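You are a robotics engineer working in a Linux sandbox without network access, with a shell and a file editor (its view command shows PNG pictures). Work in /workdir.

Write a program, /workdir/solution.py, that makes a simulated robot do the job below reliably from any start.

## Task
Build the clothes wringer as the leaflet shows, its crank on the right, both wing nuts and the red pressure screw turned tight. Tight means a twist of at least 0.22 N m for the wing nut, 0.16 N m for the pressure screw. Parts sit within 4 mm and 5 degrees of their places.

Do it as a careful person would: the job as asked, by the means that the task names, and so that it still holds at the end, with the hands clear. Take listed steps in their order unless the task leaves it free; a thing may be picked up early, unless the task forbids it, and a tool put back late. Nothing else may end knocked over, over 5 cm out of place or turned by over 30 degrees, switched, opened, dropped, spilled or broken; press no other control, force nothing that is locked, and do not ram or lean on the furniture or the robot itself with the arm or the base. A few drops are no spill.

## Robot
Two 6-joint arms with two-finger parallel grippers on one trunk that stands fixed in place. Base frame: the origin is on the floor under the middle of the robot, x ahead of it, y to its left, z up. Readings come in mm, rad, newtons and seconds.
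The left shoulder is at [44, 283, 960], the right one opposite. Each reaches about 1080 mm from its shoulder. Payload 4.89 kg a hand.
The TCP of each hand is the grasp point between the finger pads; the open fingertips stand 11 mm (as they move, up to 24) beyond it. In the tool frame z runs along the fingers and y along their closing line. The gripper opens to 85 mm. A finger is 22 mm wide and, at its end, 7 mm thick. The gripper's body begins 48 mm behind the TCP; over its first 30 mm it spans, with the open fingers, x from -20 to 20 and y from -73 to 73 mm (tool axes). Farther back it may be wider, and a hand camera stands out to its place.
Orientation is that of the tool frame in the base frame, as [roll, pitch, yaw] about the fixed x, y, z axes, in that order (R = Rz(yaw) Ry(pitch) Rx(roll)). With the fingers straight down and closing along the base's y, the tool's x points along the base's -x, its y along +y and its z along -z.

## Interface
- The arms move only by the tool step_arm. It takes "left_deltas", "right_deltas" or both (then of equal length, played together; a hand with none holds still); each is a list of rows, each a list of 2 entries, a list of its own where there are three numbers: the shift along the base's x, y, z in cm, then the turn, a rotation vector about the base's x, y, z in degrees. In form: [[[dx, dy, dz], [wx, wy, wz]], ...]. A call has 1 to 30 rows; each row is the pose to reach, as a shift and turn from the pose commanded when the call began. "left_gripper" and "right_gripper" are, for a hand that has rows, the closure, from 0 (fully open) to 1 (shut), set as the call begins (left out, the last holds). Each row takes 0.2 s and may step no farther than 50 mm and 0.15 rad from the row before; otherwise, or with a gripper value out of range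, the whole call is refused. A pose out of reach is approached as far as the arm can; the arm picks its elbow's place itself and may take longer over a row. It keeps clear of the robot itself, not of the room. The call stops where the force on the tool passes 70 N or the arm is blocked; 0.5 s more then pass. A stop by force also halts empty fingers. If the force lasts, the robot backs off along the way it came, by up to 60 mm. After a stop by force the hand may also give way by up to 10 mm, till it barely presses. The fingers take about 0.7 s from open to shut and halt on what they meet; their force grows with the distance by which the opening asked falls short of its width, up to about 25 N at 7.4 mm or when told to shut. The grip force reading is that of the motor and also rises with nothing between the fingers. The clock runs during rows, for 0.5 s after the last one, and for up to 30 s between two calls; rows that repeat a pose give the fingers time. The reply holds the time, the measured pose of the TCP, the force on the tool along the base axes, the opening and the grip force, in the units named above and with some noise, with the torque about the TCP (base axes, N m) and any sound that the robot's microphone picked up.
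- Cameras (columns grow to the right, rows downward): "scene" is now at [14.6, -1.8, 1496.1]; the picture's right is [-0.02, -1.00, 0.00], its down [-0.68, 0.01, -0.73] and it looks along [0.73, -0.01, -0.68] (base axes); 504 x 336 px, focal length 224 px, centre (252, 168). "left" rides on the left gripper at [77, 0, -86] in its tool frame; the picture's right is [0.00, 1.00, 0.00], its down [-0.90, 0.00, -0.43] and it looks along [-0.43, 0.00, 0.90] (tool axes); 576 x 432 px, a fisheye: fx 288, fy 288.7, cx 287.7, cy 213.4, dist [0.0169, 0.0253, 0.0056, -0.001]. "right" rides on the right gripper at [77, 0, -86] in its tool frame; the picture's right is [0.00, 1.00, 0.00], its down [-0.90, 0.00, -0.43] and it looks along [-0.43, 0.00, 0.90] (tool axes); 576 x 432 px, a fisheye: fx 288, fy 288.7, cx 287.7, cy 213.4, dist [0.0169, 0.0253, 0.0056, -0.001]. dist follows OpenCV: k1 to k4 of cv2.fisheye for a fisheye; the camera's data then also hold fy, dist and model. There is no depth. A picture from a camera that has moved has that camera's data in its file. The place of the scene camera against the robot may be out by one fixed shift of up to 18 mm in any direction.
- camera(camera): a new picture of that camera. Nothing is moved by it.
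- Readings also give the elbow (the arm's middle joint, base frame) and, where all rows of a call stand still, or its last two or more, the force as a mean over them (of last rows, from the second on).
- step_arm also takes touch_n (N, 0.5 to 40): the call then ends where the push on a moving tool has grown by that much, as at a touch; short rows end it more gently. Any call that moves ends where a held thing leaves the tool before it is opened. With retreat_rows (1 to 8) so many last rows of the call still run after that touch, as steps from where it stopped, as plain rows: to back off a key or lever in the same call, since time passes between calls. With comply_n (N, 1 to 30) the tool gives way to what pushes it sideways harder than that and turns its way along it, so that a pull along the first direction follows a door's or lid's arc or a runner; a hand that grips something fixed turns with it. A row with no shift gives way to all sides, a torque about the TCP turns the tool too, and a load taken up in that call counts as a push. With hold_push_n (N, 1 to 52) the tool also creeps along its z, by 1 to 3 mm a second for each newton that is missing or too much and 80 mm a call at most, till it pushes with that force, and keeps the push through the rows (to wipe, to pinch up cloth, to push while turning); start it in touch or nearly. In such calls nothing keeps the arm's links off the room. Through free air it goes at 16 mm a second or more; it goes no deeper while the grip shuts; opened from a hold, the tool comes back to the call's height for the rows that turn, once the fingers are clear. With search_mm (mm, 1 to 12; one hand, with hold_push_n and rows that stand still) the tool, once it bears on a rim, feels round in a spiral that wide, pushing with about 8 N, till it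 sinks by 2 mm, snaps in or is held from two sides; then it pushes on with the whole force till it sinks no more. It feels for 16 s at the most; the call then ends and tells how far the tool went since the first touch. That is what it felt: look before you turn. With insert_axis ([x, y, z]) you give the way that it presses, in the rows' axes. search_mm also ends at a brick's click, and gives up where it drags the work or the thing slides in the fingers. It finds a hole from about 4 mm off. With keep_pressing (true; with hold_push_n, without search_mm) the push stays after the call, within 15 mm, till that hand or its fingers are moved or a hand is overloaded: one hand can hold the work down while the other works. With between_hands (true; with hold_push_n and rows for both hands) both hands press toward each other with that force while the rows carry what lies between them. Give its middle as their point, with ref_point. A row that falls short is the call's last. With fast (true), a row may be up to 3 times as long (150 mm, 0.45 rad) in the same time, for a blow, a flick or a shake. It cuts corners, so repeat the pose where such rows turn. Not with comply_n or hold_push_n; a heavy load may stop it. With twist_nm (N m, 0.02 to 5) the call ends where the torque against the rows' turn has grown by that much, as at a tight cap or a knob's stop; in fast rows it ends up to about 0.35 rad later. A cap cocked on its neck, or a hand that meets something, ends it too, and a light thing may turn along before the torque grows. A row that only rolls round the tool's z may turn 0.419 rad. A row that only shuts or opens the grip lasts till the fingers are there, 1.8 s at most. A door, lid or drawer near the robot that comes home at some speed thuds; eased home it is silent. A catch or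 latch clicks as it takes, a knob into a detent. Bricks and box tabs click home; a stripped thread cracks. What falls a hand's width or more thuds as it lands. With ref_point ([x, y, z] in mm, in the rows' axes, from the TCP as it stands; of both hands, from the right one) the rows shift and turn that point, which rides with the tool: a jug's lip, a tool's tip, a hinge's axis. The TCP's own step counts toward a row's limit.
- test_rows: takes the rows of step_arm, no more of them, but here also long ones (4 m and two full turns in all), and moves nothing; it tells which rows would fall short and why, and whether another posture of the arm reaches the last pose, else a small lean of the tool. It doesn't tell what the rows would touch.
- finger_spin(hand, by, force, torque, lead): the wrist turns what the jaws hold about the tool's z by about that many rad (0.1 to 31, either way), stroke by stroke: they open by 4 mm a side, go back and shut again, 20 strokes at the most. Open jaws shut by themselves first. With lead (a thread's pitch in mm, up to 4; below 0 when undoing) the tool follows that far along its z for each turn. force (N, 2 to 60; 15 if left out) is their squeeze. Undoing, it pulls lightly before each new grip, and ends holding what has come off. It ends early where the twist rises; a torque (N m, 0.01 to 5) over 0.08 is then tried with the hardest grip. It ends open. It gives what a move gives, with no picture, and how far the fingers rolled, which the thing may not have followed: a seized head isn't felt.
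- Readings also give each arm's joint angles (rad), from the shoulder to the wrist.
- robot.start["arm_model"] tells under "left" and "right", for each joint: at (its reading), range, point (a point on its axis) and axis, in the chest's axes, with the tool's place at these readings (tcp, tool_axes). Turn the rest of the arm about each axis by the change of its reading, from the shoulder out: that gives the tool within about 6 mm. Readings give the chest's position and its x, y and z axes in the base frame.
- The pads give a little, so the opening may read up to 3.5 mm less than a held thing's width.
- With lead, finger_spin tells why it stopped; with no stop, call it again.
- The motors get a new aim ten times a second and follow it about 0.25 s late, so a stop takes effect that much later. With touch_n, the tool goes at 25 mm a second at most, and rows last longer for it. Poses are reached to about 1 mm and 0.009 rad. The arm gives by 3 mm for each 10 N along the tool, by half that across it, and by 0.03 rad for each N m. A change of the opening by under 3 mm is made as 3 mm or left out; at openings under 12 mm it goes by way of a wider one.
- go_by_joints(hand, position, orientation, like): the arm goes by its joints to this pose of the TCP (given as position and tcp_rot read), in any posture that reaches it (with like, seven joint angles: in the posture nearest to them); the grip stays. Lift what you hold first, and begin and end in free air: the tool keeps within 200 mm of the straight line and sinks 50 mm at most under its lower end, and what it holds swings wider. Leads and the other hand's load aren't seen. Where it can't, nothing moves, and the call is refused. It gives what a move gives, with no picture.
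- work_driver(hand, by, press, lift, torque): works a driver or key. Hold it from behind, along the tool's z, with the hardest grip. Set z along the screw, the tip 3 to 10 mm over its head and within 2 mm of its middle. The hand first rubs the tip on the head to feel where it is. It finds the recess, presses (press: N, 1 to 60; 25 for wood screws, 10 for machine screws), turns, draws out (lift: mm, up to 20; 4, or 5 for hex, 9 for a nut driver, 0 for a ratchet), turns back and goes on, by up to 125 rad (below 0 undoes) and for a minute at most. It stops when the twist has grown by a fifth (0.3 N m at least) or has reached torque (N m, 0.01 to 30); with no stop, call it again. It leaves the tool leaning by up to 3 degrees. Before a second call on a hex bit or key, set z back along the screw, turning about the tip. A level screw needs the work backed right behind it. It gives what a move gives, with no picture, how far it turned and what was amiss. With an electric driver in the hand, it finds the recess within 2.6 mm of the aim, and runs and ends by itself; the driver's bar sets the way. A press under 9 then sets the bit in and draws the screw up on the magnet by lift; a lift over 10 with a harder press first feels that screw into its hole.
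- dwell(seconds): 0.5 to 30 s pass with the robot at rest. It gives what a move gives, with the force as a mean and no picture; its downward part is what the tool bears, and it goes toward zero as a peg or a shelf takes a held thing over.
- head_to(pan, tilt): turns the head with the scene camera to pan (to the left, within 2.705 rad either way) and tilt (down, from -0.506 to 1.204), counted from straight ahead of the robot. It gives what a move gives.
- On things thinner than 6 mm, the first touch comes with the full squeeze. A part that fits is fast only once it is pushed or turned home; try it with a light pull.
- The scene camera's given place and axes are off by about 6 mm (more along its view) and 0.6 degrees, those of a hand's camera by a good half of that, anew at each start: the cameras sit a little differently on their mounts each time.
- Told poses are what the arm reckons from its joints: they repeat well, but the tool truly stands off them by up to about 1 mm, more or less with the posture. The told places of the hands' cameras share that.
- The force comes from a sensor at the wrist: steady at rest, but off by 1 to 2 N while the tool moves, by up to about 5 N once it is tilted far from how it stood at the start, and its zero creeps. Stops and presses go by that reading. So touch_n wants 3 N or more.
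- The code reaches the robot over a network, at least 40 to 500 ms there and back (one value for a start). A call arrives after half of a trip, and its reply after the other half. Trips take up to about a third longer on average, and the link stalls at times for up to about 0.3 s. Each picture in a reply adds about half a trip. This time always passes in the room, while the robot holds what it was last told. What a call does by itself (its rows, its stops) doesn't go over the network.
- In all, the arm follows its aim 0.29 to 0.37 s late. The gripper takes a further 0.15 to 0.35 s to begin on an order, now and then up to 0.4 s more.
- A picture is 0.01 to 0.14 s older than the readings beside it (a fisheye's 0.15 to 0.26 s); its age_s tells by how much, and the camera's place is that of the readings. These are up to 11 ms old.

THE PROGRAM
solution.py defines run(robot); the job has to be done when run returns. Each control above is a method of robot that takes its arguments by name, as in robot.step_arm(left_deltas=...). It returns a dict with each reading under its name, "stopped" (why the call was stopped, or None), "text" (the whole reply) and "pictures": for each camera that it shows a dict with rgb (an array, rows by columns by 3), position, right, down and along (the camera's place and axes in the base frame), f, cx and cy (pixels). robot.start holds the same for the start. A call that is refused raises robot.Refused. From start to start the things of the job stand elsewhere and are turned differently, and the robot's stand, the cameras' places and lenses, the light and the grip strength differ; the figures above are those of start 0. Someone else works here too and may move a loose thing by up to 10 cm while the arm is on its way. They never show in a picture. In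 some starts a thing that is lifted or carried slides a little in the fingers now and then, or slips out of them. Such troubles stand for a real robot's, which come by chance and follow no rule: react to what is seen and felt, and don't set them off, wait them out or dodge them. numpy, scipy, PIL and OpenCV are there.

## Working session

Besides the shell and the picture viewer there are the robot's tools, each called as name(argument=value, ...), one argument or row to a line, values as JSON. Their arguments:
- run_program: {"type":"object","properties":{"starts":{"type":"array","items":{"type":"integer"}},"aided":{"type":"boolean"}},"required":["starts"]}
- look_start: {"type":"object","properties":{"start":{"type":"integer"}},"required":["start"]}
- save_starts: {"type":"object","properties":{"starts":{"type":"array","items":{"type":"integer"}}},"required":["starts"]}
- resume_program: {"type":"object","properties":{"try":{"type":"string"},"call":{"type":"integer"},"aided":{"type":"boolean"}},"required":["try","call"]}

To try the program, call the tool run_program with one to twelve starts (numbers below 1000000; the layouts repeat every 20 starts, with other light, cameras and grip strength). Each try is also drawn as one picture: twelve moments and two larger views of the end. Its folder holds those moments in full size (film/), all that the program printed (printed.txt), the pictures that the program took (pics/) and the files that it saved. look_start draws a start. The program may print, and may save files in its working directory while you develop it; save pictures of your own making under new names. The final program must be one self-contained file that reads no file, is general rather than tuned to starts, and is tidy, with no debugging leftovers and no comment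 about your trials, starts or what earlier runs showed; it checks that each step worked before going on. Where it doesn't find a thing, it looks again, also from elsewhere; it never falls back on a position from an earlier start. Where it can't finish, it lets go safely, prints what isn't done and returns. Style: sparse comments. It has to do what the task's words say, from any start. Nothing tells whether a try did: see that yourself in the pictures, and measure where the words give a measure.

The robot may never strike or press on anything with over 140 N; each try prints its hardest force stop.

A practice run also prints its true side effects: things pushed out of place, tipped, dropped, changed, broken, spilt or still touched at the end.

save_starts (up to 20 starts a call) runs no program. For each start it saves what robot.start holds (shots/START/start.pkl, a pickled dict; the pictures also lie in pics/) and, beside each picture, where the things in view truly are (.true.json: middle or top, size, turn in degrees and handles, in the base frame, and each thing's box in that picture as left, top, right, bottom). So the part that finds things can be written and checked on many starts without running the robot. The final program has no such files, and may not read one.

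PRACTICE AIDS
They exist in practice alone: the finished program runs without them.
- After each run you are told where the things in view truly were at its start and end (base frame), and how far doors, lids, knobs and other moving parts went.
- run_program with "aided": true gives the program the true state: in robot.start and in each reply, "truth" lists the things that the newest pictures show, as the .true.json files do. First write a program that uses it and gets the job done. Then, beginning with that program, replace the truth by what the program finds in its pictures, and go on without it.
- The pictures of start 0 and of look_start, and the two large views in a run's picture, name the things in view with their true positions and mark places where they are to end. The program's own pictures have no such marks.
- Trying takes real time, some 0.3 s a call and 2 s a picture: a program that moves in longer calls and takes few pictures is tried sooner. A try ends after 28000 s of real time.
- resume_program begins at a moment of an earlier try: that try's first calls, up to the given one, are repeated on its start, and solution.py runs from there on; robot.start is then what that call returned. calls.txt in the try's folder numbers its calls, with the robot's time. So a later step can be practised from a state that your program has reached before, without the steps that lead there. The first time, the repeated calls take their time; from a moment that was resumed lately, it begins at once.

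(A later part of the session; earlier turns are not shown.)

```bash
cd /workdir && cat src/f_cell.py
```

```text
# ---------------------------------------------------------------- the robot and what it knows of the table

OPEN = 85
TOUCH = 4.0
GIVE = 5.0  # the newtons that push the tool aside by a millimetre
AIMS = np.array([rz(azimuth) @ ry(-lean) @ DOWN @ rz(roll) for lean in (5, 20, 35, 50, 65, 80)
                 for azimuth in range(0, 360, 90 if lean < 10 else 20) for roll in range(0, 360, 45)])


class Setback(Exception):
    """A step went wrong and has to be thought over."""


class OutOfReach(Setback):
    pass


class Part:
    def __init__(self, kind):
        self.kind, self.shape = kind, kind.shape
        self.T, self.seat, self.misses = None, None, []

    @property
    def seated(self):
        return self.seat is not None

    @property
    def middle(self):
        return place(self.T, self.shape.middle)


class Arm:
    def __init__(self, name, side, start):
        self.name, self.side = name, side
        self.linkage = Linkage(side, np.add(start["chest position"], start["arm_model"][name]["point"][0]))
        self.home = shift(500, side * 440, 1080) @ DOWN
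        self.mount, self.load, self.grip, self.other, self.way_out = np.eye(4), None, None, None, []
        self.jams = 0
        self.read(start)
        self.parked = self.cloud([self.home])

    def read(self, reply):
        get = lambda key: np.array(reply[f"{self.name}_{key}"], float)
        self.T = pose(get("position"), Rotation.from_euler("xyz", get("tcp_rot")).as_matrix())
        self.q, self.width = np.delete(get("joint angles"), 2), float(get("gripper_width"))
        self.force, self.torque = get("contact_force"), get("wrist_torque")
        if self.load:
            self.load.T = self.T @ self.grip

    def hand(self, width=None, slide=0):
        """The spheres of the hand and its load, in the tool's axes, with room for the load to pivot by so many degrees."""
        spheres = [hand_spheres(round(self.width if width is None else width))]
        if self.load:
            spheres += list(carried([ry(degrees) @ self.grip for degrees in {-slide, 0, slide}], self.load.shape.spheres))
        return np.vstack(spheres)

    def cloud(self, poses=()):
        qs = self.linkage.joints(poses, 0.1) if len(poses) else self.q
        return Cloud(self.linkage.spheres(qs, self.hand()).reshape(-1, 4)), np.eye(4)

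    def blocker(self):
        return hand_shape(round(self.width)), self.T


class Cell:
    def __init__(self, robot):
        self.robot = robot
        self.arms = [Arm("left", 1, robot.start), Arm("right", -1, robot.start)]
        self.arms[0].other, self.arms[1].other = self.arms[::-1]
        self.board, self.frame, self.parts, self.close_ups = None, None, [], []

    def bodies(self, *without):
        """The frame and the parts, as pairs of shape and pose."""
        return [(FRAME, self.frame)] + [(p.shape, p.T) for p in self.parts if p.T is not None and p not in without]

    def obstacles(self, *without):
        if self.frame is None:
            return [(TRUNK, np.eye(4))]
        held = [arm.load for arm in self.arms]
        return ([(shape, self.board) for shape in (TABLE, BOARD, FIXTURES, KEEP_OUT)] + [(TRUNK, np.eye(4))]
                + self.bodies(*without, *held))

    def surroundings(self, arm):
        """What an arm keeps clear of on its free ways."""
        return self.obstacles() + [arm.other.cloud()] + ([] if self.board is None else [(LAYER, self.board)])

    def follow(self, arm, poses, width=None, **options):
        """Plays tool poses as rows; returns whether a touch or a twist ended them early."""
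        base = arm.T
        if width is not None:
            options[arm.name + "_gripper"] = float(np.clip(1 - width / 85.3, 0, 1))
        for k in range(0, len(poses), 30):
            steps = [difference(T, base) for T in poses[k:k + 30]]
            rows = [[(d[:3] / 10).tolist(), np.degrees(d[3:]).tolist()] for d in steps]
            try:
                reply = self.robot.step_arm(**{arm.name + "_deltas": rows}, **options)
            except self.robot.Refused as error:
                raise Setback(f"a move was refused: {error}")
            for each in self.arms:
                each.read(reply)
            stopped = reply["stopped"] or ""
            if "left the tool" in stopped or any(each.load and each.width < 1 for each in self.arms):
                raise Setback("the part slipped out of the fingers")
            if "asked" in stopped:
                return True
            if stopped:
                raise Setback(stopped)
            if "out of reach" in reply["text"]:
                note("  short", [l for l in reply["text"].split("\n") if "out of reach" in l], arm.T[:3, 3], arm.q)
                raise OutOfReach("a pose was out of reach")
            base = poses[k:k + 30][-1]
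        return False

    def line(self, arm, goal, pace=30, **options):
        """Moves the tool straight to the goal, by pace mm a row."""
        mm, degrees = apart(goal, arm.T)
        count = int(max(mm / pace, degrees / 7)) + 1
        return self.follow(arm, [blend(arm.T, goal, (k + 1) / count) for k in range(count)] + [goal], **options)

    def feel(self, arm, goal, force=TOUCH):
        """Moves the tool straight to the goal till it meets something twice in one place; returns whether it has."""
        touch = None
        while self.line(arm, goal, touch_n=force):
            if touch is not None and apart(goal, touch)[0] - apart(goal, arm.T)[0] < 2:
                return True
            touch = arm.T
        return False

    def settle(self, arm, goal):
        for _ in range(3):
            mm, degrees = apart(goal, arm.T)
            if mm < 0.25 and degrees < 0.12:
                break
            self.line(arm, goal, 10)

    def jaws(self, arm, width):
        self.follow(arm, [arm.T], width)

    def path_to(self, arm, goal, width=None):
        q = arm.linkage.joints(goal, 0.05)
        if np.isnan(q).any():
            return None
        for slide in (9, 0) if arm.load and arm.load.kind.long else (0,):
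            hand = np.unique(np.vstack([arm.hand(None, slide), arm.hand(width)]), axis=0)
            path = find_path(arm.linkage, arm.q, q, hand, self.surroundings(arm))
            if path is not None:
                return path
        return None

    def travel(self, arm, goal, width=None, path=None):
        path = self.path_to(arm, goal, width) if path is None else path
        if path is None:
            raise Setback("there is no free way for the arm")
        self.follow(arm, timed(arm.linkage, path) + [goal], width)

    def park(self, arm):
        if apart(arm.T, arm.home)[0] > 20:
            self.travel(arm, arm.home)

    def view(self, arm):
        picture = self.robot.camera(camera=arm.name)["pictures"][arm.name]
        return View(picture, arm.name, arm.mount, [(each.width, each.T) for each in (arm, arm.other)])

    def look(self, arm, points, distance, lean=25, unlike=(), hiders=(), shun=(), width=OPEN):
        """Takes a picture of the points from about this distance and lean, and from another side than the
        views in unlike. Returns None where the arm finds no such place."""
        centre, tools, reaches = points.mean(0), np.tile(AIMS @ ry(18), (3, 1, 1)), np.repeat((1, 1.3, 1.7), len(AIMS))
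        sights = np.tile(AIMS[:, :3, 2], (3, 1))
        tools[:, :3, 3] = centre - distance * reaches[:, None] * sights - tools[:, :3, :3] @ LENS
        qs = arm.linkage.joints(tools, -0.05)
        costs = 0.5 * np.abs(qs - arm.q).max(1) + strain(qs) + np.abs(slope(sights, -EZ) - lean) / 25 + 4 * (reaches - 1)
        for view in unlike:
            costs += np.maximum(50 - slope(sights, centre - view.eye), 0) / 15
            costs += np.maximum(60 - slope(tools[:, :3, 1], view.T[:3, 0]), 0) / 60 * (view.name == arm.name)
        options = [(costs[k], qs[k], tools[k]) for k in np.argsort(costs)[:np.isfinite(costs).sum()]]
        obstacles, hand, rated = self.surroundings(arm) + list(shun), arm.hand(width), []
        for cost, q, T in options:
            if len(rated) > 4 and cost > sorted(r[0] for r in rated)[2]:
                break
            if clearance(arm.linkage.spheres(q, hand), obstacles, 18)[0] >= 18:
                eye = place(T, LENS)
                seen = unit(points - eye) @ T[:3, :3] @ SIGHT > 0.72
                for shape, at in [(hand_shape(width), T), arm.other.blocker(), *hiders]:
                    seen &= ~shape.blocks(place(inv(at), eye), place(inv(at), points))
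                rated.append((cost + 6 * (1 - seen.mean()), T))
        for _, T in sorted(rated, key=lambda r: r[0])[:6]:
            path = self.path_to(arm, T, width)
            if path is not None:
                with suppress(OutOfReach):
                    self.travel(arm, T, width, path)
                    return self.view(arm)
        return None
```

```bash
cd /workdir && cat src/d_kin.py
```

```text
# ---------------------------------------------------------------- kinematics, collisions and paths

UPPER_ARM, FOREARM, WRIST_SIDE, WRIST_LINK, HAND = 425.0, 392.0, 134.0, 100.0, 242.0
JOINT_LOW = np.array([-1.5, -1.2, 0.25, -1.0, 0.3, -2.95])
JOINT_HIGH = np.array([1.5, 1.85, 2.7, 4.6, 2.84, 2.95])
LEVERS = np.array([900, 900, 600, 350, 300, 150])
DOWN = np.diag([-1.0, 1, -1, 1])
LENS = np.array([77.0, 0, -86])
SIGHT = unit([-0.43, 0, 0.9])

# Spheres over the links: weights of (root, elbow, wrist, bend, head, link axis, sideways axis), and the radius.
LINK_SPHERES = np.array(
    [(0, 0, 0, 1, 0, k, 0, 48) for k in (-20, 10, 40, 70)]
    + [(0, 0, 1, 0, 0, 0, k, 50) for k in (-100, -70, -40, -10, 20)]
    + [(0, -0.05, 1.05, 0, 0, 0, k, 52) for k in (-30, 0)]
    + [(0, k, 1 - k, 0, 0, 0, 0, 50 + 16 * k) for k in np.linspace(0.1, 1, 10)]
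    + [(k, 1 - k, 0, 0, 0, 0, -138, 68) for k in np.linspace(0, 0.75, 6)])


def dot(a, b):
    return (a * b).sum(-1)


class Linkage:
    """One arm in its elbow-up posture; side is 1 on the left and -1 on the right."""

    def __init__(self, side, root):
        self.side, self.root = side, root

    def chain(self, qs):
        """The tool poses and link spheres for rows of joint angles."""
        s, q = self.side, np.reshape(qs, (-1, 6)).T[..., None]
        out, across = np.cos(q[0]) * EX - s * np.sin(q[0]) * EY, s * np.sin(q[0]) * EX + np.cos(q[0]) * EY
        way = lambda angle: np.sin(angle) * out + np.cos(angle) * EZ
        elbow = self.root + UPPER_ARM * way(q[1])
        wrist = elbow + FOREARM * way(q[1] + q[2])
        link = way(q[1] + q[2] - q[3] + np.pi / 2)
        z = np.sin(q[4]) * np.cross(across, link) - s * np.cos(q[4]) * across
        x = -np.cos(q[5]) * link + s * np.sin(q[5]) * np.cross(z, link)
        bend = wrist - s * WRIST_SIDE * across
        head = bend + WRIST_LINK * link
        tools = np.tile(np.eye(4), (len(z), 1, 1))
        tools[:, :3] = np.stack([x, np.cross(z, x), z, head + HAND * z], 2)
        centres = LINK_SPHERES[:, :7] @ np.stack([self.root + 0 * z, elbow, wrist, bend, head, link, s * across], 1)
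        return tools, np.dstack([centres, np.tile(LINK_SPHERES[:, 7], (len(z), 1))])

    def spheres(self, qs, hand):
        tools, links = self.chain(qs)
        return np.concatenate([carried(tools, hand), links], 1)

    def joints(self, tools, slack=0.0):
        """The joint angles for tool poses; NaN where one is out of reach."""
        s, tools = self.side, np.asarray(tools)
        x, z = tools[..., :3, 0], tools[..., :3, 2]
        head = tools[..., :3, 3] - HAND * z - self.root
        radius2 = head[..., 0] ** 2 + head[..., 1] ** 2 - WRIST_SIDE ** 2
        azimuth = np.arctan2(head[..., 1], head[..., 0]) + s * np.arctan2(WRIST_SIDE, np.sqrt(np.abs(radius2)))
        out = np.stack([np.cos(azimuth), np.sin(azimuth), 0 * azimuth], -1)
        across = out[..., [1, 0, 2]] * (-1, 1, 0)
        link = unit(np.cross(z, across) + 1e-9)
        r, h = dot(head - WRIST_LINK * link, out), head[..., 2] - WRIST_LINK * link[..., 2]
        cosine = np.clip((r * r + h * h - UPPER_ARM ** 2 - FOREARM ** 2) / (2 * UPPER_ARM * FOREARM), -1, 1)
        elbow = np.arccos(cosine)
        shoulder = np.arctan2(r, h) - np.arctan2(FOREARM * np.sin(elbow), UPPER_ARM + FOREARM * cosine)
        pitch = shoulder + elbow + np.pi / 2 - np.arctan2(dot(link, out), link[..., 2])
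        q = np.stack([-s * azimuth, shoulder, elbow, (pitch + 1.3) % (2 * np.pi) - 1.3,
                      np.arccos(np.clip(-s * dot(z, across), -1, 1)),
                      np.arctan2(s * dot(x, np.cross(z, link)), -dot(x, link))], -1)
        fine = np.all((q > JOINT_LOW - slack) & (q < JOINT_HIGH + slack), -1) & (radius2 > 1e4)
        return np.where(fine[..., None], q, np.nan)

    def along(self, tools, slack=0.0):
        """The joint angles for a run of nearby poses, or None unless the arm passes through all of them."""
        qs = self.joints(tools, slack)
        return None if np.isnan(qs).any() or np.abs(np.diff(qs, axis=0)).max(initial=0) > 1 else qs


def strain(q):
    """A cost for postures near the stretched elbow, the straight wrist or the end of the last joint."""
    excess = [3 * (0.55 - q[..., 2]), 3 * (abs(q[..., 4] - np.pi / 2) - 1), 2 * (abs(q[..., 5]) - 2.6)]
    return np.maximum(excess, 0).sum(0)


def carried(poses, spheres):
    poses = np.reshape(poses, (-1, 4, 4))
    centres = spheres[:, :3] @ poses[:, :3, :3].transpose(0, 2, 1) + poses[:, None, :3, 3]
    return np.dstack([centres, np.tile(spheres[:, 3], (len(poses), 1))])


class Cloud:
    """Spheres as an obstacle."""

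    def __init__(self, spheres):
        self.centres, self.radii = spheres[:, :3], spheres[:, 3:]
        low, high = (self.centres - self.radii).min(0), (self.centres + self.radii).max(0)
        self.middle, self.half = (low + high) / 2, (high - low) / 2

    def gap(self, points):
        return (cdist(self.centres, points) - self.radii).min(0)


def clearance(spheres, obstacles, cap=15.0):
    """For each set of spheres, its least distance from the obstacles, counted up to cap."""
    flat = spheres.reshape(-1, 4)
    least = np.full(len(flat), float(cap))
    for shape, T in obstacles:
        points = (flat[:, :3] - T[:3, 3]) @ T[:3, :3]
        beyond = np.abs(points - shape.middle) - shape.half
        near = np.flatnonzero(np.maximum(np.maximum(beyond[:, 0], beyond[:, 1]), beyond[:, 2]) - flat[:, 3] < least)
        for k in range(0, len(near), 4000):
            some = near[k:k + 4000]
            least[some] = np.minimum(least[some], shape.gap(points[some]) - flat[some, 3])
    return least.reshape(spheres.shape[:2]).min(1, initial=cap)


def find_path(linkage, start, goal, hand, obstacles, margin=14):
    """A smooth curve of joint angles that keeps clear of the obstacles, or None."""
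    rise, draw_in = np.array([0, -1, 0, -1, 0, 0]), np.array([0, -0.55, 1, 0.45, 0, 0])
    random = np.random.default_rng(0)
    detours = [(k * rise, k * rise) for k in (0, 0.12, 0.25, 0.4)]
    for size in np.linspace(0.3, 1.1, 90):
        detours.append([size * (random.uniform(0, 0.8) * rise + random.uniform(-0.1, 1.3) * draw_in
                                + random.normal(0, (0.2, 0, 0, 0.4, 0.4, 0.5))) for _ in range(2)])
    ends = clearance(linkage.spheres([start, goal], hand), obstacles, margin) - 1.5
    for first, second in detours if ends.min() > -5 else ():
        knots = np.array([start, 0.85 * start + 0.15 * goal + first, 0.15 * start + 0.85 * goal + second, goal])
        span = np.abs(np.diff(knots, axis=0) * LEVERS).sum()
        u = np.linspace(0, 1, int(span / 15) + 8)[:, None]
        qs = np.hstack([(1 - u) ** 3, 3 * u * (1 - u) ** 2, 3 * u * u * (1 - u), u ** 3]) @ knots
        low, high = np.min([JOINT_LOW, start, goal], 0) - 1e-6, np.max([JOINT_HIGH, start, goal], 0) + 1e-6
        if np.any((qs < low) | (qs > high)):
            continue
        away = [np.linalg.norm((qs - q) * LEVERS, axis=1) for q in (start, goal)]
        needed = np.minimum(margin, np.minimum(*(end + 0.08 * d for end, d in zip(ends, away))))
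        if all(np.all(clearance(linkage.spheres(qs[k::6], hand), obstacles, margin) >= needed[k::6])
               for k in (0, 3, 1, 4, 2, 5)):
            return qs
    return None


def timed(linkage, qs):
    """The tool poses, one for each row, that play a curve of joint angles with a soft start and stop."""
    tools = linkage.chain(qs)[0]
    turns = np.linalg.norm(rotvec(tools[1:, :3, :3] @ tools[:-1, :3, :3].transpose(0, 2, 1)), axis=1)
    rows = np.max([np.linalg.norm(np.diff(tools[:, :3, 3], axis=0), axis=1) / 44, turns / 0.135,
                   np.abs(np.diff(qs, axis=0)).max(1) / 0.17], 0)
    clock = np.r_[0, np.cumsum(rows + 1e-9)]
    count = int(clock[-1]) + 3
    pace = np.minimum(np.minimum(np.arange(count) + 1, count - np.arange(count)) * 0.4, 1)
    moments = np.cumsum(pace) / pace.sum() * clock[-1]
    if np.diff(np.r_[0, moments]).max() > 1:
        moments = np.linspace(0, clock[-1], count + 1)[1:]
    return list(linkage.chain(np.column_stack([np.interp(moments, clock, q) for q in qs.T]))[0])
```

```bash
cd /workdir && cat src/h_hands.py
```

```text
# ---------------------------------------------------------------- finding, carrying and seating parts

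# The spaces to look at, as ranges in the frame's axes for the left hand, with distance, lean and opening.
BOARD_LOOKS = [(((-200, 60), (170, 380), [0]), 320, 10, OPEN), (((-250, -80), (-40, 200), [0]), 280, 15, OPEN),
               (((-200, 66), (0, 330), (0, 100)), 360, 45, OPEN)]
FRAME_LOOKS = [(((-66, 66), (0, 128), (0, 200)), 300, 55, 50), (((-66, 66), (-60, 128), (0, 180)), 330, 25, 20)]
WIDE_LOOKS = [(((-250, 100), (330, 560), [0]), 320, 25, OPEN), (((-280, -66), (-100, 150), [0]), 240, 40, OPEN)]
SEARCH_ORDER = [(CRANK, ROLLER), (PAN,), (SPRING,), (BAR, FEED), (SCREW,), (BRASS,), (WOOD,), (NUT,)]


def misfit(kind, T, seat):
    """How far a part is from a seat, in mm and degrees."""
    offset = place(T, kind.painted.middle) - place(seat, kind.painted.middle)
    if kind.thread:
        return np.linalg.norm(offset - np.clip(offset[2], -10, 0) * EZ), slope(T[:3, 2], seat[:3, 2])
    if kind.painted is RUBBER:
        return np.linalg.norm(offset), min(slope(T[:3, 0], (seat @ twin)[:3, 0]) for twin in kind.twins)
    return np.linalg.norm(offset), min(apart(T, seat @ twin)[1] for twin in kind.twins)


def sits(kind, T, seat):
    mm, degrees = misfit(kind, T, seat)
    return mm < 3.8 and degrees < 8


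class Fitter(Cell):
    def holder(self):
        return next((arm for arm in self.arms if arm.load), None)

    def nearest(self, point):
        return self.arms[int(place(inv(self.board), point)[1] < 0)]

    def hiders(self, *without):
        return self.bodies(*without) + [(FIXTURES, self.board)]

    def move_frame(self, T):
        for part in self.parts:
            if part.seated:
                part.T = T @ inv(self.frame) @ part.T
        self.frame = T

    def sweep(self, looks):
        views = []
        for arm in self.arms:
            self.park(arm.other)
            own = []
            for ranges, distance, lean, width in [] if arm.load else looks:
                points = place(self.board, box(*ranges) * (1, arm.side, 1))
                own += filter(None, [self.look(arm, points, distance, lean, own[-2:], width=width)])
            views += own
        return views

    def survey(self):
        for x, yaw in ((620, 30), (520, 0), (680, 50)):
            views = []
            for arm in self.arms:
                self.travel(arm, shift(x, arm.side * 230, 1090) @ rz(-arm.side * yaw) @ ry(-20) @ DOWN)
                views.append(self.view(arm))
            frame = find_frame(views)
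            if frame.support > 0.35:
                break
        else:
            raise Setback("the frame is nowhere to be seen")
        self.frame = self.board = frame.T
        views += self.sweep(BOARD_LOOKS[:2] + FRAME_LOOKS[:1] + BOARD_LOOKS[2:] + FRAME_LOOKS[1:])
        frame, mounts = calibrate(self.frame, views)
        for arm in self.arms:
            arm.mount = arm.mount @ mounts[arm.name]
        self.frame, self.board = frame.T, frame.T @ shift(z=-1.2)
        self.parts = [Part(kind) for kind in LEAFLET for _ in kind.seats]
        self.take_stock(views)

    def take_stock(self, views, wanted=None, empty=()):
        """Finds all loose parts. Of the wanted kind, the likeliest find is kept however doubtful it is."""
        loose = [part for part in self.parts if not part.seated and all(arm.load is not part for arm in self.arms)]
        for part in loose:
            part.T = None
        for kinds in SEARCH_ORDER:
            parts = [part for part in loose if part.kind in kinds]
            found = identify([part.kind for part in parts], views, self.board, self.bodies(), wanted, empty) if parts else []
            best = max((score for part, (score, _) in zip(parts, found) if part.kind is wanted), default=None)
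            for part, (score, T) in zip(parts, found):
                part.T = T if score > 0.5 or score == best else None
            note("stock", kinds[0].name, [score for score, _ in found], [fmt(place(inv(self.board), T[:3, 3])) for _, T in found]) if min([1] + [score for score, _ in found]) < 0.7 or wanted in kinds else None

    def close_look(self, part):
        """Fixes the pose of a lying part from nearby; returns whether it is there."""
        kind, spot = part.kind, place(part.T, part.kind.painted.middle)
        arm = self.nearest(spot)
        self.park(arm.other)
        points, others, self.close_ups = place(part.T, part.shape.points[::12]), self.hiders(part), []
        views = self.close_ups
        for k, lean in enumerate((20, 45, 55, 35)):
            views += filter(None, [self.look(arm, points, 250 if kind.long else 165, lean, views, others)])
            if k > 0 and views:
                found = polish(kind, part.T, views, self.board, others)
                for thorough in (False, True):
                    if found[0] < 0.9 or not thorough:
                        found = better(found, examine(kind, spot, heading(part.T), views, self.board, others, thorough), 0.02 + 0.06 * thorough)
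                score, T = found
                note("close", kind.name, score, apart(T, part.T), place(inv(self.board), T[:3, 3]), slope(T[:3, 2]))
                if score > (0.9 if k < 3 else 0.6):
                    part.T = shift(z=np.clip(sunken(kind, T, self.board), 0, 4)) @ T
                    return True
                if score < 0.4:
                    break
        return False

    def anchor(self, part):
        """The shape that holds a part's seat, its pose in the frame's axes, and all the other bodies."""
        for base in self.parts:
            if base.kind is part.kind.base:
                return base.shape, base.seat, self.bodies(part, base)
        return FRAME, np.eye(4), self.bodies(part)[1:]

    def landmark(self, part, points):
        """The part's anchor as a body to be fitted mainly by its edges near these points."""
        shape, at, _ = self.anchor(part)
        away = cdist(place(self.frame @ at, shape.points), points).min(1)
        return Body(shape, self.frame @ at, (1.5, 1.5, 1, 0.002, 0.002, 0.004), weights=0.02 + np.exp(-(away / 55) ** 2))

    def frame_seems_moved(self, part, views):
        shape, at, others = self.anchor(part)
        body = Body(shape, self.frame @ at, (3, 3, 1, 0.002, 0.002, 0.02))
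        fit([body], [view.but(play=(0.7, 0.002)) for view in views], others + [(part.shape, part.T)], (4, 3, 2, 1.5))
        mm, degrees = apart(body.T, body.prior)
        note("frame", body.support, body.count, difference(body.T, body.prior))
        return body.count > 100 and (body.support < 0.38 or mm > 2.5 or degrees > 0.8)

    def refind_frame(self):
        """Returns how far its posts have moved."""
        views = self.sweep(FRAME_LOOKS)
        frames = [Body(FRAME, T, (5, 5, 1, 0.002, 0.002, 0.03)) for T in (self.frame, find_frame(views).T)]
        for frame in frames:
            fit([frame], [view.but(play=(0.4, 0.001)) for view in views], self.bodies()[1:], (8, 5, 3, 2, 1.5))
        frame = max(frames, key=lambda body: body.support)
        note("frame anew", frame.support, difference(frame.T, self.frame))
        if frame.support < 0.35:
            raise Setback("the frame is nowhere to be seen")
        mm, degrees = apart(frame.T, self.frame)
        self.move_frame(frame.T)
        return mm + POST_Y * np.radians(degrees)

    def measure(self, arm, views, entry=None):
        """Finds how the part lies in the fingers. With the points of an entry, returns the frame's pose as this arm meets it there."""
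        part = arm.load
        _, at, others = (None, np.eye(4), self.bodies(part)) if entry is None else self.anchor(part)
        pad = arm.T @ shift(z=fingertip(arm.width) - 8)

        def fitted(T):
            bodies = [Body(part.shape, T, (2, 0.5, 2, 0.03, 0.08, 0.03), pad)] + ([] if entry is None else [self.landmark(part, entry)])
            fit(bodies, [view.but(play=(0.15, 0.0005) if view.name == arm.name else (1, 0.002)) for view in views],
                others, (4, 3, 2, 1.5))
            return bodies

        bodies = fitted(part.T)
        if bodies[0].support < 0.6:
            across, tried = np.linspace(-10, 10, 11), []
            shifts = box(across, [0], across) @ pad[:3, :3].T
            for degrees in np.arange(-30, 31, 2.5 if part.kind.long else 6):
                T = pad @ ry(degrees) @ inv(pad) @ part.T
                scores = match(part.kind, T, views, None, others, shifts) - 0.004 * np.linalg.norm(shifts, axis=1) - abs(degrees) / 500
                tried.append((scores.max(), shift(*shifts[scores.argmax()]) @ T))
            rivals = [fitted(T) for _, T in sorted(tried, key=lambda t: -t[0])[:2]]
            bodies = max([bodies] + rivals, key=lambda found: found[0].support + 0.04 * (found is bodies))
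        body, frame = bodies[0], bodies[-1]
        note("measure", body.support, body.count, difference(inv(arm.T) @ body.T, arm.grip), body.doubt[:3],
             *([] if entry is None else [frame.support, frame.count, difference(frame.T, frame.prior)]), views=views, bodies=bodies)
        if body.support > 0.2:
            part.T, arm.grip = body.T, inv(arm.T) @ body.T
        return frame.T @ inv(at)

    def take(self, part, stop, rough=False):
        """Closes in on the part from the end of the stop's way back, and grips it."""
        arm, tool = stop.arm, part.T @ inv(stop.at) @ stop.tool
        arm.way_out = [shift(*offset) @ tool for offset in stop.back]
        part.misses.append(tool)
        self.line(arm, arm.way_out[0])
        if self.feel(arm, tool):
            if apart(arm.T, tool)[0] > 3:
                raise Setback("the fingers met something")
            self.line(arm, shift(z=1.5) @ arm.T)
        else:
            self.settle(arm, tool)
        self.jaws(arm, 0)
        note("grip", arm.width, stop.grasp.width, arm.force)
        if arm.width < 1.5 or not (rough or -4 < arm.width - stop.grasp.width < 2.5):
            self.jaws(arm, stop.opening)
            raise Setback("the fingers missed the part")
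        part.misses.pop()
        arm.load, arm.grip, arm.jams = part, inv(stop.grasp.T), 0

    def let_go(self, stop):
        arm = stop.arm
        arm.load, arm.way_out = None, [shift(*offset) @ arm.T for offset in stop.back]
        self.jaws(arm, stop.opening)
        self.withdraw(arm)

    def withdraw(self, arm):
        while arm.way_out:
            self.line(arm, arm.way_out.pop(0), 15)

    def pick(self, part, stop, rough=False):
        arm = stop.arm
        self.park(arm.other)
        self.travel(arm, shift(*stop.back[-1]) @ stop.tool, stop.opening)
        view, others = self.view(arm).but(play=(0.15, 0.0005)), self.hiders(part)
        alone = refine(part.kind, part.T, [view], others, (3, 2), (1.5, 1.5, 1.5, 0.03, 0.03, 0.03))
        note("pregrasp", alone.support, alone.count, difference(alone.T, part.T), views=[view], bodies=[alone])
        if alone.support < 0.2:
            raise Setback("the part is no longer where it was")
        before = part.T
        part.T = refine(part.kind, part.T, [view] + [v.but(play=(0.7, 0.0015)) for v in self.close_ups], others, (3, 2, 1.5)).T
        stop.at = part.T @ inv(before) @ stop.at if part.kind is not ROLLER else shift(*(part.T - before)[:3, 3]) @ stop.at
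        part.T = stop.at
        self.take(part, stop, rough)
        arm.way_out = [shift(*offset) @ arm.T for offset in stop.way]
        self.withdraw(arm)
        self.measure(arm, [self.view(arm)])

    def hand_over(self, give, take):
        part = give.arm.load
        self.park(take.arm)
        self.travel(give.arm, give.tool)
        self.travel(take.arm, shift(*take.back[-1]) @ take.tool, take.opening)
        self.measure(give.arm, [self.view(give.arm), self.view(take.arm)])
        self.take(part, take)
        take.arm.way_out = []
        self.let_go(give)
        self.measure(take.arm, [self.view(take.arm), self.view(give.arm)])
        self.park(give.arm)

    def put_down(self, stop):
        arm = stop.arm
        self.park(arm.other)
        arm.way_out = [shift(*stop.way[-1]) @ stop.tool]
        self.travel(arm, arm.way_out[0])
        self.feel(arm, shift(z=-2.5) @ stop.tool, 3)
        self.let_go(stop)

    def lower(self, arm, depth):
        """Feels the tool down by this depth, giving way to what pushes it aside."""
        start, zero, stalls = arm.T[:3, 3], arm.force, 0
        for leg in range(16):
            before, push = arm.T[2, 3], (arm.force - zero)[:2]
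            left = depth - start[2] + before
            if left < 2.2 or stalls > 1 or np.linalg.norm((arm.T[:3, 3] - start)[:2]) > 3.5:
                return
            aside = shift(*push / GIVE * (np.linalg.norm(push) > 1)) @ arm.T
            drops = np.linspace(0, left if left < 45 else 35, 4)
            stopped = self.follow(arm, [shift(z=-drop) @ aside for drop in (*drops, drops[-1], drops[-1])], touch_n=TOUCH + 2 * (leg > 0))
            stalls = stalls + 1 if stopped and before - arm.T[2, 3] < 0.4 else 0
            note("  leg", stopped, arm.T[:3, 3] - start + depth * EZ, arm.force - zero)

    def insert(self, stop, seat):
        """Lowers the held part into its seat, with the other hand's camera looking on."""
        arm, part, kind = stop.arm, stop.arm.load, stop.arm.load.kind
        frame, stance = self.frame, inv(self.frame) @ stop.at
        entry = place(frame @ shift(*kind.way[0]) @ stance, part.shape.points[::12])
        swept = [arm.cloud([*strung(stop.tool, stop.way, 40), *strung(stop.tool, stop.back, 40)])]

        def slack():
            return pose(R=rotation(rotvec(stop.grasp.T @ arm.grip) * kind.axle))

        def tool_at(offset):
            return frame @ shift(*offset) @ stance @ slack() @ inv(arm.grip)

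        def with_onlooker(views):
            hiders = self.bodies(part) + [(hand_shape(round(arm.width)), tool_at(kind.way[0]))]
            return views + [self.look(arm.other, entry, 260 if kind.long else 170, 65, views, hiders, swept) or self.view(arm.other)]

        def approach():
            self.park(arm.other)
            self.travel(arm, tool_at(kind.way[-1]))
            return with_onlooker([self.view(arm)])

        def has_room():
            tool = stop.at @ slack() @ inv(arm.grip)
            return stop.room(arm.linkage.along(strung(tool, stop.way), 0.03), arm.width) > -1

        views = approach()
        frame = self.measure(arm, views, entry)
        if self.frame_seems_moved(part, views):
            if self.refind_frame() > 2:
                return
            frame = self.measure(arm, approach(), entry)
        if not has_room():
            note("no room")
            return
        arm.way_out, arm.jams = [tool_at(kind.way[-1])], arm.jams + 1
        self.line(arm, tool_at(kind.way[-1]))
        if self.feel(arm, tool_at(kind.way[0])):
            raise Setback("the part met something over its seat")
        arm.way_out = [tool_at(offset) for offset in kind.way]
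        for attempt, aside in enumerate([(0, 0), (0, 0), (1, 0), (-1, 0), (0, 1), (0, -1)]):
            views = [self.view(arm), self.view(arm.other)]
            frame = self.measure(arm, with_onlooker(views) if attempt < 2 else views, entry)
            if not has_room():
                note("no room")
                return
            self.settle(arm, tool_at(kind.way[0] + (*aside, 0)))
            self.lower(arm, kind.way[0][2] + 1.5)
            height = (inv(frame) @ part.T - stance)[2, 3]
            note("descend", height)
            if height < 2:
                break
            self.line(arm, shift(z=kind.way[0][2] - height) @ arm.T, 15)
        else:
            raise Setback("the part does not go in")
        self.let_go(stop)
        self.confirm(part, seat, [self.view(arm), self.view(arm.other)])

    def confirm(self, part, seat, views):
        """Checks in the pictures that a part sits in its seat."""
        kind, stance = part.kind, inv(self.frame) @ part.T
        guess = min((seat @ T for T, _ in kind.stances if kind.painted is not part.shape or kind is NUT or T[2, 3] == 0),
                    key=lambda T: apart(T, stance)[1] if kind is not CRANK else apart(T, seat)[1])
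        body = Body(part.shape, self.frame @ guess, (3, 3, 3, 0.08, 0.08, 0.08))
        mark, (_, at, others) = self.landmark(part, place(body.T, part.shape.points[::12])), self.anchor(part)
        fit([body, mark], [view.but(play=(0.7, 0.002)) for view in views], others, (4, 3, 2, 1.5))
        part.T = mark.prior @ inv(mark.T) @ body.T
        note("confirm", body.support, body.count, misfit(kind, part.T, self.frame @ seat), difference(part.T, self.frame @ guess), views=views, bodies=[body, mark])
        if body.support > 0.25 and body.count > 15 and sits(kind, part.T, self.frame @ seat):
            part.seat = seat

    def find(self, kind, seat):
        """A loose part of this kind, the handiest for the seat, with its pose fixed."""
        parts, empty = [part for part in self.parts if part.kind is kind and not part.seated], []
        for search in range(6):
            known = [part for part in parts if part.T is not None]
            if known:
                part = min(known, key=lambda p: np.linalg.norm(p.middle - place(self.frame, seat[:3, 3])))
                if self.close_look(part):
                    return part
                empty += [place(part.T, kind.painted.middle)] * (search > 0)
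            if search == 2:
                part.T = self.frame @ seat
            else:
                self.take_stock(self.sweep(BOARD_LOOKS + WIDE_LOOKS * (search > 0)), kind, empty)
        raise Setback(f"the {kind.name} is nowhere to be seen")

    def step(self, kind, seat):
        """Brings a part one move nearer to the seat."""
        arm = self.holder()
        part = arm.load if arm else self.find(kind, seat)
        if not arm and sits(kind, part.T, self.frame @ seat):
            part.seat = seat
            return
        how, plan = Planner(self, part).plan(seat, regrip=bool(arm and arm.jams > 1))
        note("plan", kind.name, how, plan and (plan.cost, plan.first.arm.name, slope(plan.first.tool[:3, 2], -EZ)))
        if plan is None:
            if arm:
                arm.jams = 0
            raise Setback(f"there is no way to take the {kind.name}")
        if not arm:
            self.pick(part, plan.first, how == "aside")
        if how == "aside" or (arm and how == "board"):
            self.put_down(plan.then)
        elif arm and how == "hand":
            self.hand_over(*plan.then)
        elif arm:
            self.insert(plan.then, seat)

    def recover(self):
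        """Notices a part that has left the fingers, and takes the hands back from where a setback left them."""
        for arm in self.arms:
            if arm.load:
                self.jaws(arm, 0)
                if arm.width < 1.5:
                    note("lost", arm.load.kind.name, place(inv(self.frame), arm.load.middle))
                    arm.load.T, arm.load = None, None
            self.withdraw(arm)
```

```bash
cd /workdir && cat src/g_plan.py src/j_run.py
```

```text
# ---------------------------------------------------------------- choosing grasps

Plan = namedtuple("Plan", "cost first then")


def strung(T, offsets, step=14):
    """Poses from T along a run of offsets."""
    knots = np.vstack([np.zeros(3), offsets])
    points = [np.linspace(a, b, int(np.linalg.norm(b - a) / step) + 1, endpoint=False) for a, b in zip(knots, knots[1:])]
    return np.array([shift(*p) @ T for p in np.vstack(points + [knots[-1]])])


def cramped(room):
    return max(0, 5 - room) ** 2 / 8 if room > 0.9 else np.inf


class Stop:
    """An arm with a part in its fingers at the pose at. The part comes or goes by the offsets in way, the open hand
    by those in back. bound is what it costs at the least."""

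    def __init__(self, arm, grasp, shape, at, way, obstacles, bound, q, taking):
        self.arm, self.grasp, self.shape, self.at, self.way, self.obstacles = arm, grasp, shape, at, way, obstacles
        self.bound, self.q, self.taking, self.opening, self.back = bound, q, taking, None, None
        self.own = [(shape, at)]

    @property
    def tool(self):
        return self.at @ self.grasp.T

    def room(self, qs, width, more=()):
        if qs is None:
            return -np.inf
        return clearance(self.arm.linkage.spheres(qs, hand_spheres(round(width))), self.obstacles + list(more), 5).min()

    @cached_property
    def cost(self):
        width, along, best = self.grasp.width, self.arm.linkage.along, np.inf
        if self.room(self.q, width + 2) < 0.9:
            return best
        qs = along(strung(self.tool, self.way))
        loaded = self.room(qs, width)
        if loaded < 0.9:
            return best
        straight = -45 * self.tool[:3, 2]
        for back in ([self.way[-1][2] * EZ], [straight, straight + 30 * EZ]):
            out = along(strung(self.tool, back))
            for gap in (8, 5, 3) if out is not None else ():
                extra = (8 - gap) ** 2 / (16 if self.taking else 80)
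                if extra < best:
                    room = min(loaded, self.room(out, width + 2 * gap), self.room(out, width + 2 * gap, self.own) + 1)
                    if extra + cramped(room) < best:
                        best, self.opening, self.back = extra + cramped(room), width + 2 * gap, back
        return self.bound + best + strain(qs).max() - strain(self.q)


def cheapest(stops, limit=np.inf):
    best = None
    for stop in stops:
        if stop.bound >= limit:
            break
        if stop.cost < limit:
            best, limit = stop, stop.cost
    return best


class Planner:
    """Finds how a part gets to its seat: in one go, from hand to hand, or by way of the board."""

    def __init__(self, cell, part):
        self.cell, self.part, self.kind, self.obstacles = cell, part, part.kind, cell.obstacles(part)
        self.holder = next((arm for arm in cell.arms if arm.load is part), None)
        self.grasps = {arm: list(part.kind.grasps) for arm in cell.arms}
        self.ends, self.wedged = {}, None
        if self.holder:
            held = Grasp(inv(self.holder.grip), self.holder.width, 0)
            if clearance(carried(held.T, hand_spheres(round(held.width) + 10)), [(part.shape, np.eye(4))])[0] < 0:
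                self.wedged = held
            stop = Stop(self.holder, held, part.shape, part.T, None, [], 0, self.holder.q, True)
            self.grasps[self.holder].append(held)
            stop.cost, self.starts = 0, {(self.holder, id(held)): [stop]}
        else:
            rolls = range(0, 360, 15) if self.kind is ROLLER else [0]
            self.starts = self.stops([(part.T @ rx(roll), 0) for roll in rolls], self.lift(), True)

    def lift(self):
        x, y, z = place(inv(self.cell.frame), self.part.middle)
        return rises(max(55, 240 - z) if abs(x) < 40 and abs(y) < 140 else 55)

    def stops(self, poses, way, taking):
        """The stops within reach for the part at these poses, by arm and grasp, the cheapest first."""
        stops = {}
        for arm, grasps in self.grasps.items():
            tools = np.array([T for T, _ in poses])[:, None] @ np.array([grasp.T for grasp in grasps])
            qs = arm.linkage.joints(tools)
            bounds = np.array([[cost] for _, cost in poses]) + strain(qs) + 0 * arm.linkage.joints(shift(*way[-1]) @ tools)[..., 0]
            bounds[tools[..., 2, 2] > 0.3] = np.nan
            for miss in self.part.misses:
                near = np.linalg.norm(tools[..., :3, 3] - miss[:3, 3], axis=-1) < 15
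                bounds += 1.5 * near * (tools[..., :3, 2] @ miss[:3, 2] > 0.97) * (np.abs(tools[..., :3, 1] @ miss[:3, 1]) > 0.9)
            obstacles = self.obstacles + [arm.other.parked]
            for i, k in zip(*np.unravel_index(np.argsort(bounds, None)[:np.isfinite(bounds).sum()], bounds.shape)):
                stop = Stop(arm, grasps[k], self.kind.shape, poses[i][0], way, obstacles, bounds[i, k], qs[i, k], taking)
                if grasps[k] is self.wedged:
                    stop.own, stop.bound = [], stop.bound + 3
                stops.setdefault((arm, id(grasps[k])), []).append(stop)
        return stops

    @staticmethod
    def direct(starts, ends, limit=9.0):
        bound = lambda key: starts[key][0].grasp.cost + starts[key][0].bound + ends[key][0].bound
        best = None
        for key in sorted(starts.keys() & ends.keys(), key=bound):
            own = starts[key][0].grasp.cost
            if bound(key) >= limit:
                break
            first = cheapest(starts[key], limit - own - ends[key][0].bound)
            then = first and cheapest(ends[key], limit - own - first.cost)
            if then:
                cost = own + first.cost + then.cost + 0.15 * np.abs(first.q - then.q).max()
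                if cost < limit:
                    best, limit = Plan(cost, first, then), cost - 0.2
        return best

    def by_handover(self, limit):
        """The plan's second entry is the pair of stops in the air."""
        core = np.array([(0, 0, 5, 16), (0, 0, -50, 30), (0, 0, -105, 42), (0, 0, -170, 45), (0, 0, -240, 50), (82, 0, -97, 22)])
        best, tries = None, 0
        for giver in self.cell.arms:
            groups = [[stops for (arm, _), stops in table.items() if arm is who]
                      for table, who in ((self.starts, giver), (self.ends, giver.other))]
            groups = [sorted(group, key=lambda stops: stops[0].grasp.cost + stops[0].bound)[:700] for group in groups]
            if not all(groups):
                continue
            a, b = (carried([stops[0].grasp.T for stops in group], core) for group in groups)
            gaps = reduce(np.minimum, (cdist(a[:, i, :3], b[:, j, :3]) - core[i, 3] - core[j, 3] for i, j in np.ndindex(6, 6)))
            bounds = np.add.outer(*([stops[0].grasp.cost + stops[0].bound for stops in group] for group in groups))
            bounds += np.where(gaps > 8, np.maximum(30 - gaps, 0) / 20, np.inf)
            chosen = lru_cache(None)(lambda side, k: cheapest(groups[side][k], 6))
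            for i, j in zip(*np.unravel_index(np.argsort(bounds, None), bounds.shape)):
                if bounds[i, j] >= limit or tries > 400:
                    break
                first, last = chosen(0, i), chosen(0, i) and chosen(1, j)
                if last:
                    cost = bounds[i, j] + first.cost - groups[0][i][0].bound + last.cost - groups[1][j][0].bound
                    tries += cost < limit
                    meeting = cost < limit and self.meeting(first, last, limit - cost)
                    if meeting:
                        best, limit = Plan(cost + meeting[0], first, meeting[1:]), cost + meeting[0] - 0.5
        return best

    @cached_property
    def air(self):
        return np.array([self.cell.board @ shift(x, y, z) @ rz(yaw) @ rx(roll) @ shift(*-self.kind.painted.middle)
                         for x, y, z in box([-160], (-90, 0, 90), (110, 170, 250))
                         for yaw in range(0, 360, 30) for roll in range(0, 360, 30)])

    def meeting(self, first, last, limit):
        """Where in the air the part can pass from the first stop's grasp to the last one's."""
        pair = first, last
        qs = [stop.arm.linkage.joints(self.air @ stop.grasp.T, -0.1) for stop in pair]
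        costs = (sum(strain(q) + 0.1 * np.abs(q - stop.q).max(1) for q, stop in zip(qs, pair))
                 + (self.air[:, 2, 3] - self.air[:, 2, 3].min()) / 200)
        for k in np.argsort(costs)[:12]:
            if not costs[k] < limit:
                break
            at, stops, sweeps = self.air[k], [], []
            for stop, q in zip(pair, qs):
                stops.append(Stop(stop.arm, stop.grasp, stop.shape, at, None, [], 0, q[k], True))
                stops[-1].opening, stops[-1].back = stop.grasp.width + 16, [-60 * stops[-1].tool[:3, 2]]
                out = stop.arm.linkage.along(strung(stops[-1].tool, stops[-1].back, 35))
                if out is not None:
                    sweeps.append(stop.arm.linkage.spheres(out, hand_spheres(round(stops[-1].opening))))
            solid = self.obstacles + [(LAYER, self.cell.board)]
            if (len(sweeps) == 2 and clearance(carried(at, first.shape.spheres), solid, 20)[0] >= 20
                    and all(clearance(sweep, solid).min() >= 15 and clearance(sweep, [(first.shape, at)], 2).min() > 1.5
                            and clearance(sweep, [(Cloud(other[0]), np.eye(4))], 7).min() >= 7
                            for sweep, other in zip(sweeps, sweeps[::-1]))):
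                return costs[k], *stops
        return None

    def clearings(self, rests):
        """Poses on free places of the board for these attitudes and all headings, the handiest places first."""
        board, step = self.cell.board, 6
        xs, ys = np.arange(-240, 121, step), np.arange(-402, 403, step)
        grid = box(xs, ys, [5])
        spots, solid = place(board, grid), [(FIXTURES, board)] + self.cell.bodies(self.part)
        inland = np.min([grid[:, 0] - BOARD_FRONT, 105 - grid[:, 0], 390 - np.abs(grid[:, 1])], 0)
        room = np.minimum(clearance(np.c_[spots, np.zeros(len(spots))][:, None], solid, 45), 10 + 2 * inland)
        for rest, rank, yaw in itertools.product(rests, range(3), range(0, 360, 30)):
            R = rz(heading(board) + yaw) @ pose(R=rest[:3, :3])
            outline = place(rz(yaw) @ pose(R=rest[:3, :3]), self.kind.shape.points - self.kind.painted.middle)
            cells = np.round(outline[:, :2] / step).astype(int)
            reach = np.abs(cells).max()
            kernel = np.zeros((2 * reach + 1,) * 2, np.uint8)
            kernel[tuple((cells + reach).T)] = 1
            free = cv2.erode(np.float32(room).reshape(len(xs), -1), kernel).ravel()
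            costs = np.where(free > 10, -free / 12 + np.abs(spots[:, 1]) / 200 + spots[:, 0] / 150, np.inf)
            for _ in range(rank):
                costs[np.linalg.norm(spots - spots[costs.argmin()], axis=1) < 70] = np.inf
            if costs.min() < np.inf:
                yield resting(self.kind, R, spots[costs.argmin()], board)

    def by_board(self, limit):
        """The plan's second entry is the stop that puts the part down."""
        best, count = None, 0
        rests = sorted(self.kind.rests[:1 if self.kind.long or self.kind is SCREW else 4], key=lambda rest: slope(rest[2, :3]))
        rests = [rest @ twin for rest in rests for twin in (self.kind.twins if slope(rest[2, :3]) > 1 else UPRIGHT)]
        for at in self.clearings(rests):
            stops = self.stops([(at, 0)], rises(55), True)
            first = self.direct(self.starts, stops, limit)
            onward = first and self.direct(stops, self.ends, limit - first.cost)
            cost = first.cost + (onward.cost if onward else 9 + slope(at[:3, 2]) / 45) if first else np.inf
            if cost < limit:
                best, limit = Plan(cost, first.first, first.then), cost - 0.3
            count += best is not None
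            if count > 14 and limit < 9:
                break
        return best

    def aside(self):
        """Only takes the part to a free place, in the attitude that it has and if need be with a rough grasp."""
        if self.holder:
            self.grasps = {self.holder: self.grasps[self.holder][-1:]}
        else:
            self.grasps = dict.fromkeys(self.cell.arms, self.kind.grasps + list(snatches(self.kind.shape, self.part.T)))
            self.starts = self.stops([(self.part.T, 0)], self.lift(), True)
        best = None
        for at in self.clearings([rz(-heading(self.part.T)) @ self.part.T]):
            stops = self.stops([(shift(z=z) @ at, z / 8) for z in (0, 4, 9, 18)], rises(55), False)
            best = self.direct(self.starts, stops, best.cost - 0.3 if best else 16) or best
        return best

    def plan(self, seat, regrip=False):
        """Returns the name of the best way and its plan."""
        stances = [(self.cell.frame @ seat @ T, cost) for T, cost in self.kind.stances]
        self.ends = self.stops(stances, self.kind.way @ self.cell.frame[:3, :3].T, False)
        how, best = "seat", None if regrip else self.direct(self.starts, self.ends)
        ways = [("hand", self.by_handover)] * self.kind.long + [("board", self.by_board)]
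        for name, way in ways:
            limit = best.cost - 3 if best else 16
            better = limit > 2 and way(limit)
            if better:
                how, best = name, better
            if best:
                return how, best
        return "aside", self.aside()


def run(robot):
    builder, steps = Builder(robot), [(kind, seat) for kind in LEAFLET for seat in kind.seats]
    try:
        builder.survey()
        while steps:
            builder.mount(*steps[0])
            del steps[0]
        print("The wringer is built, with both wing nuts and the pressure screw tight.")
    except Setback as trouble:
        print(f"Stopped: {trouble}. Not done: {', '.join(kind.name for kind, _ in steps)}.")
    builder.stand_back()
```

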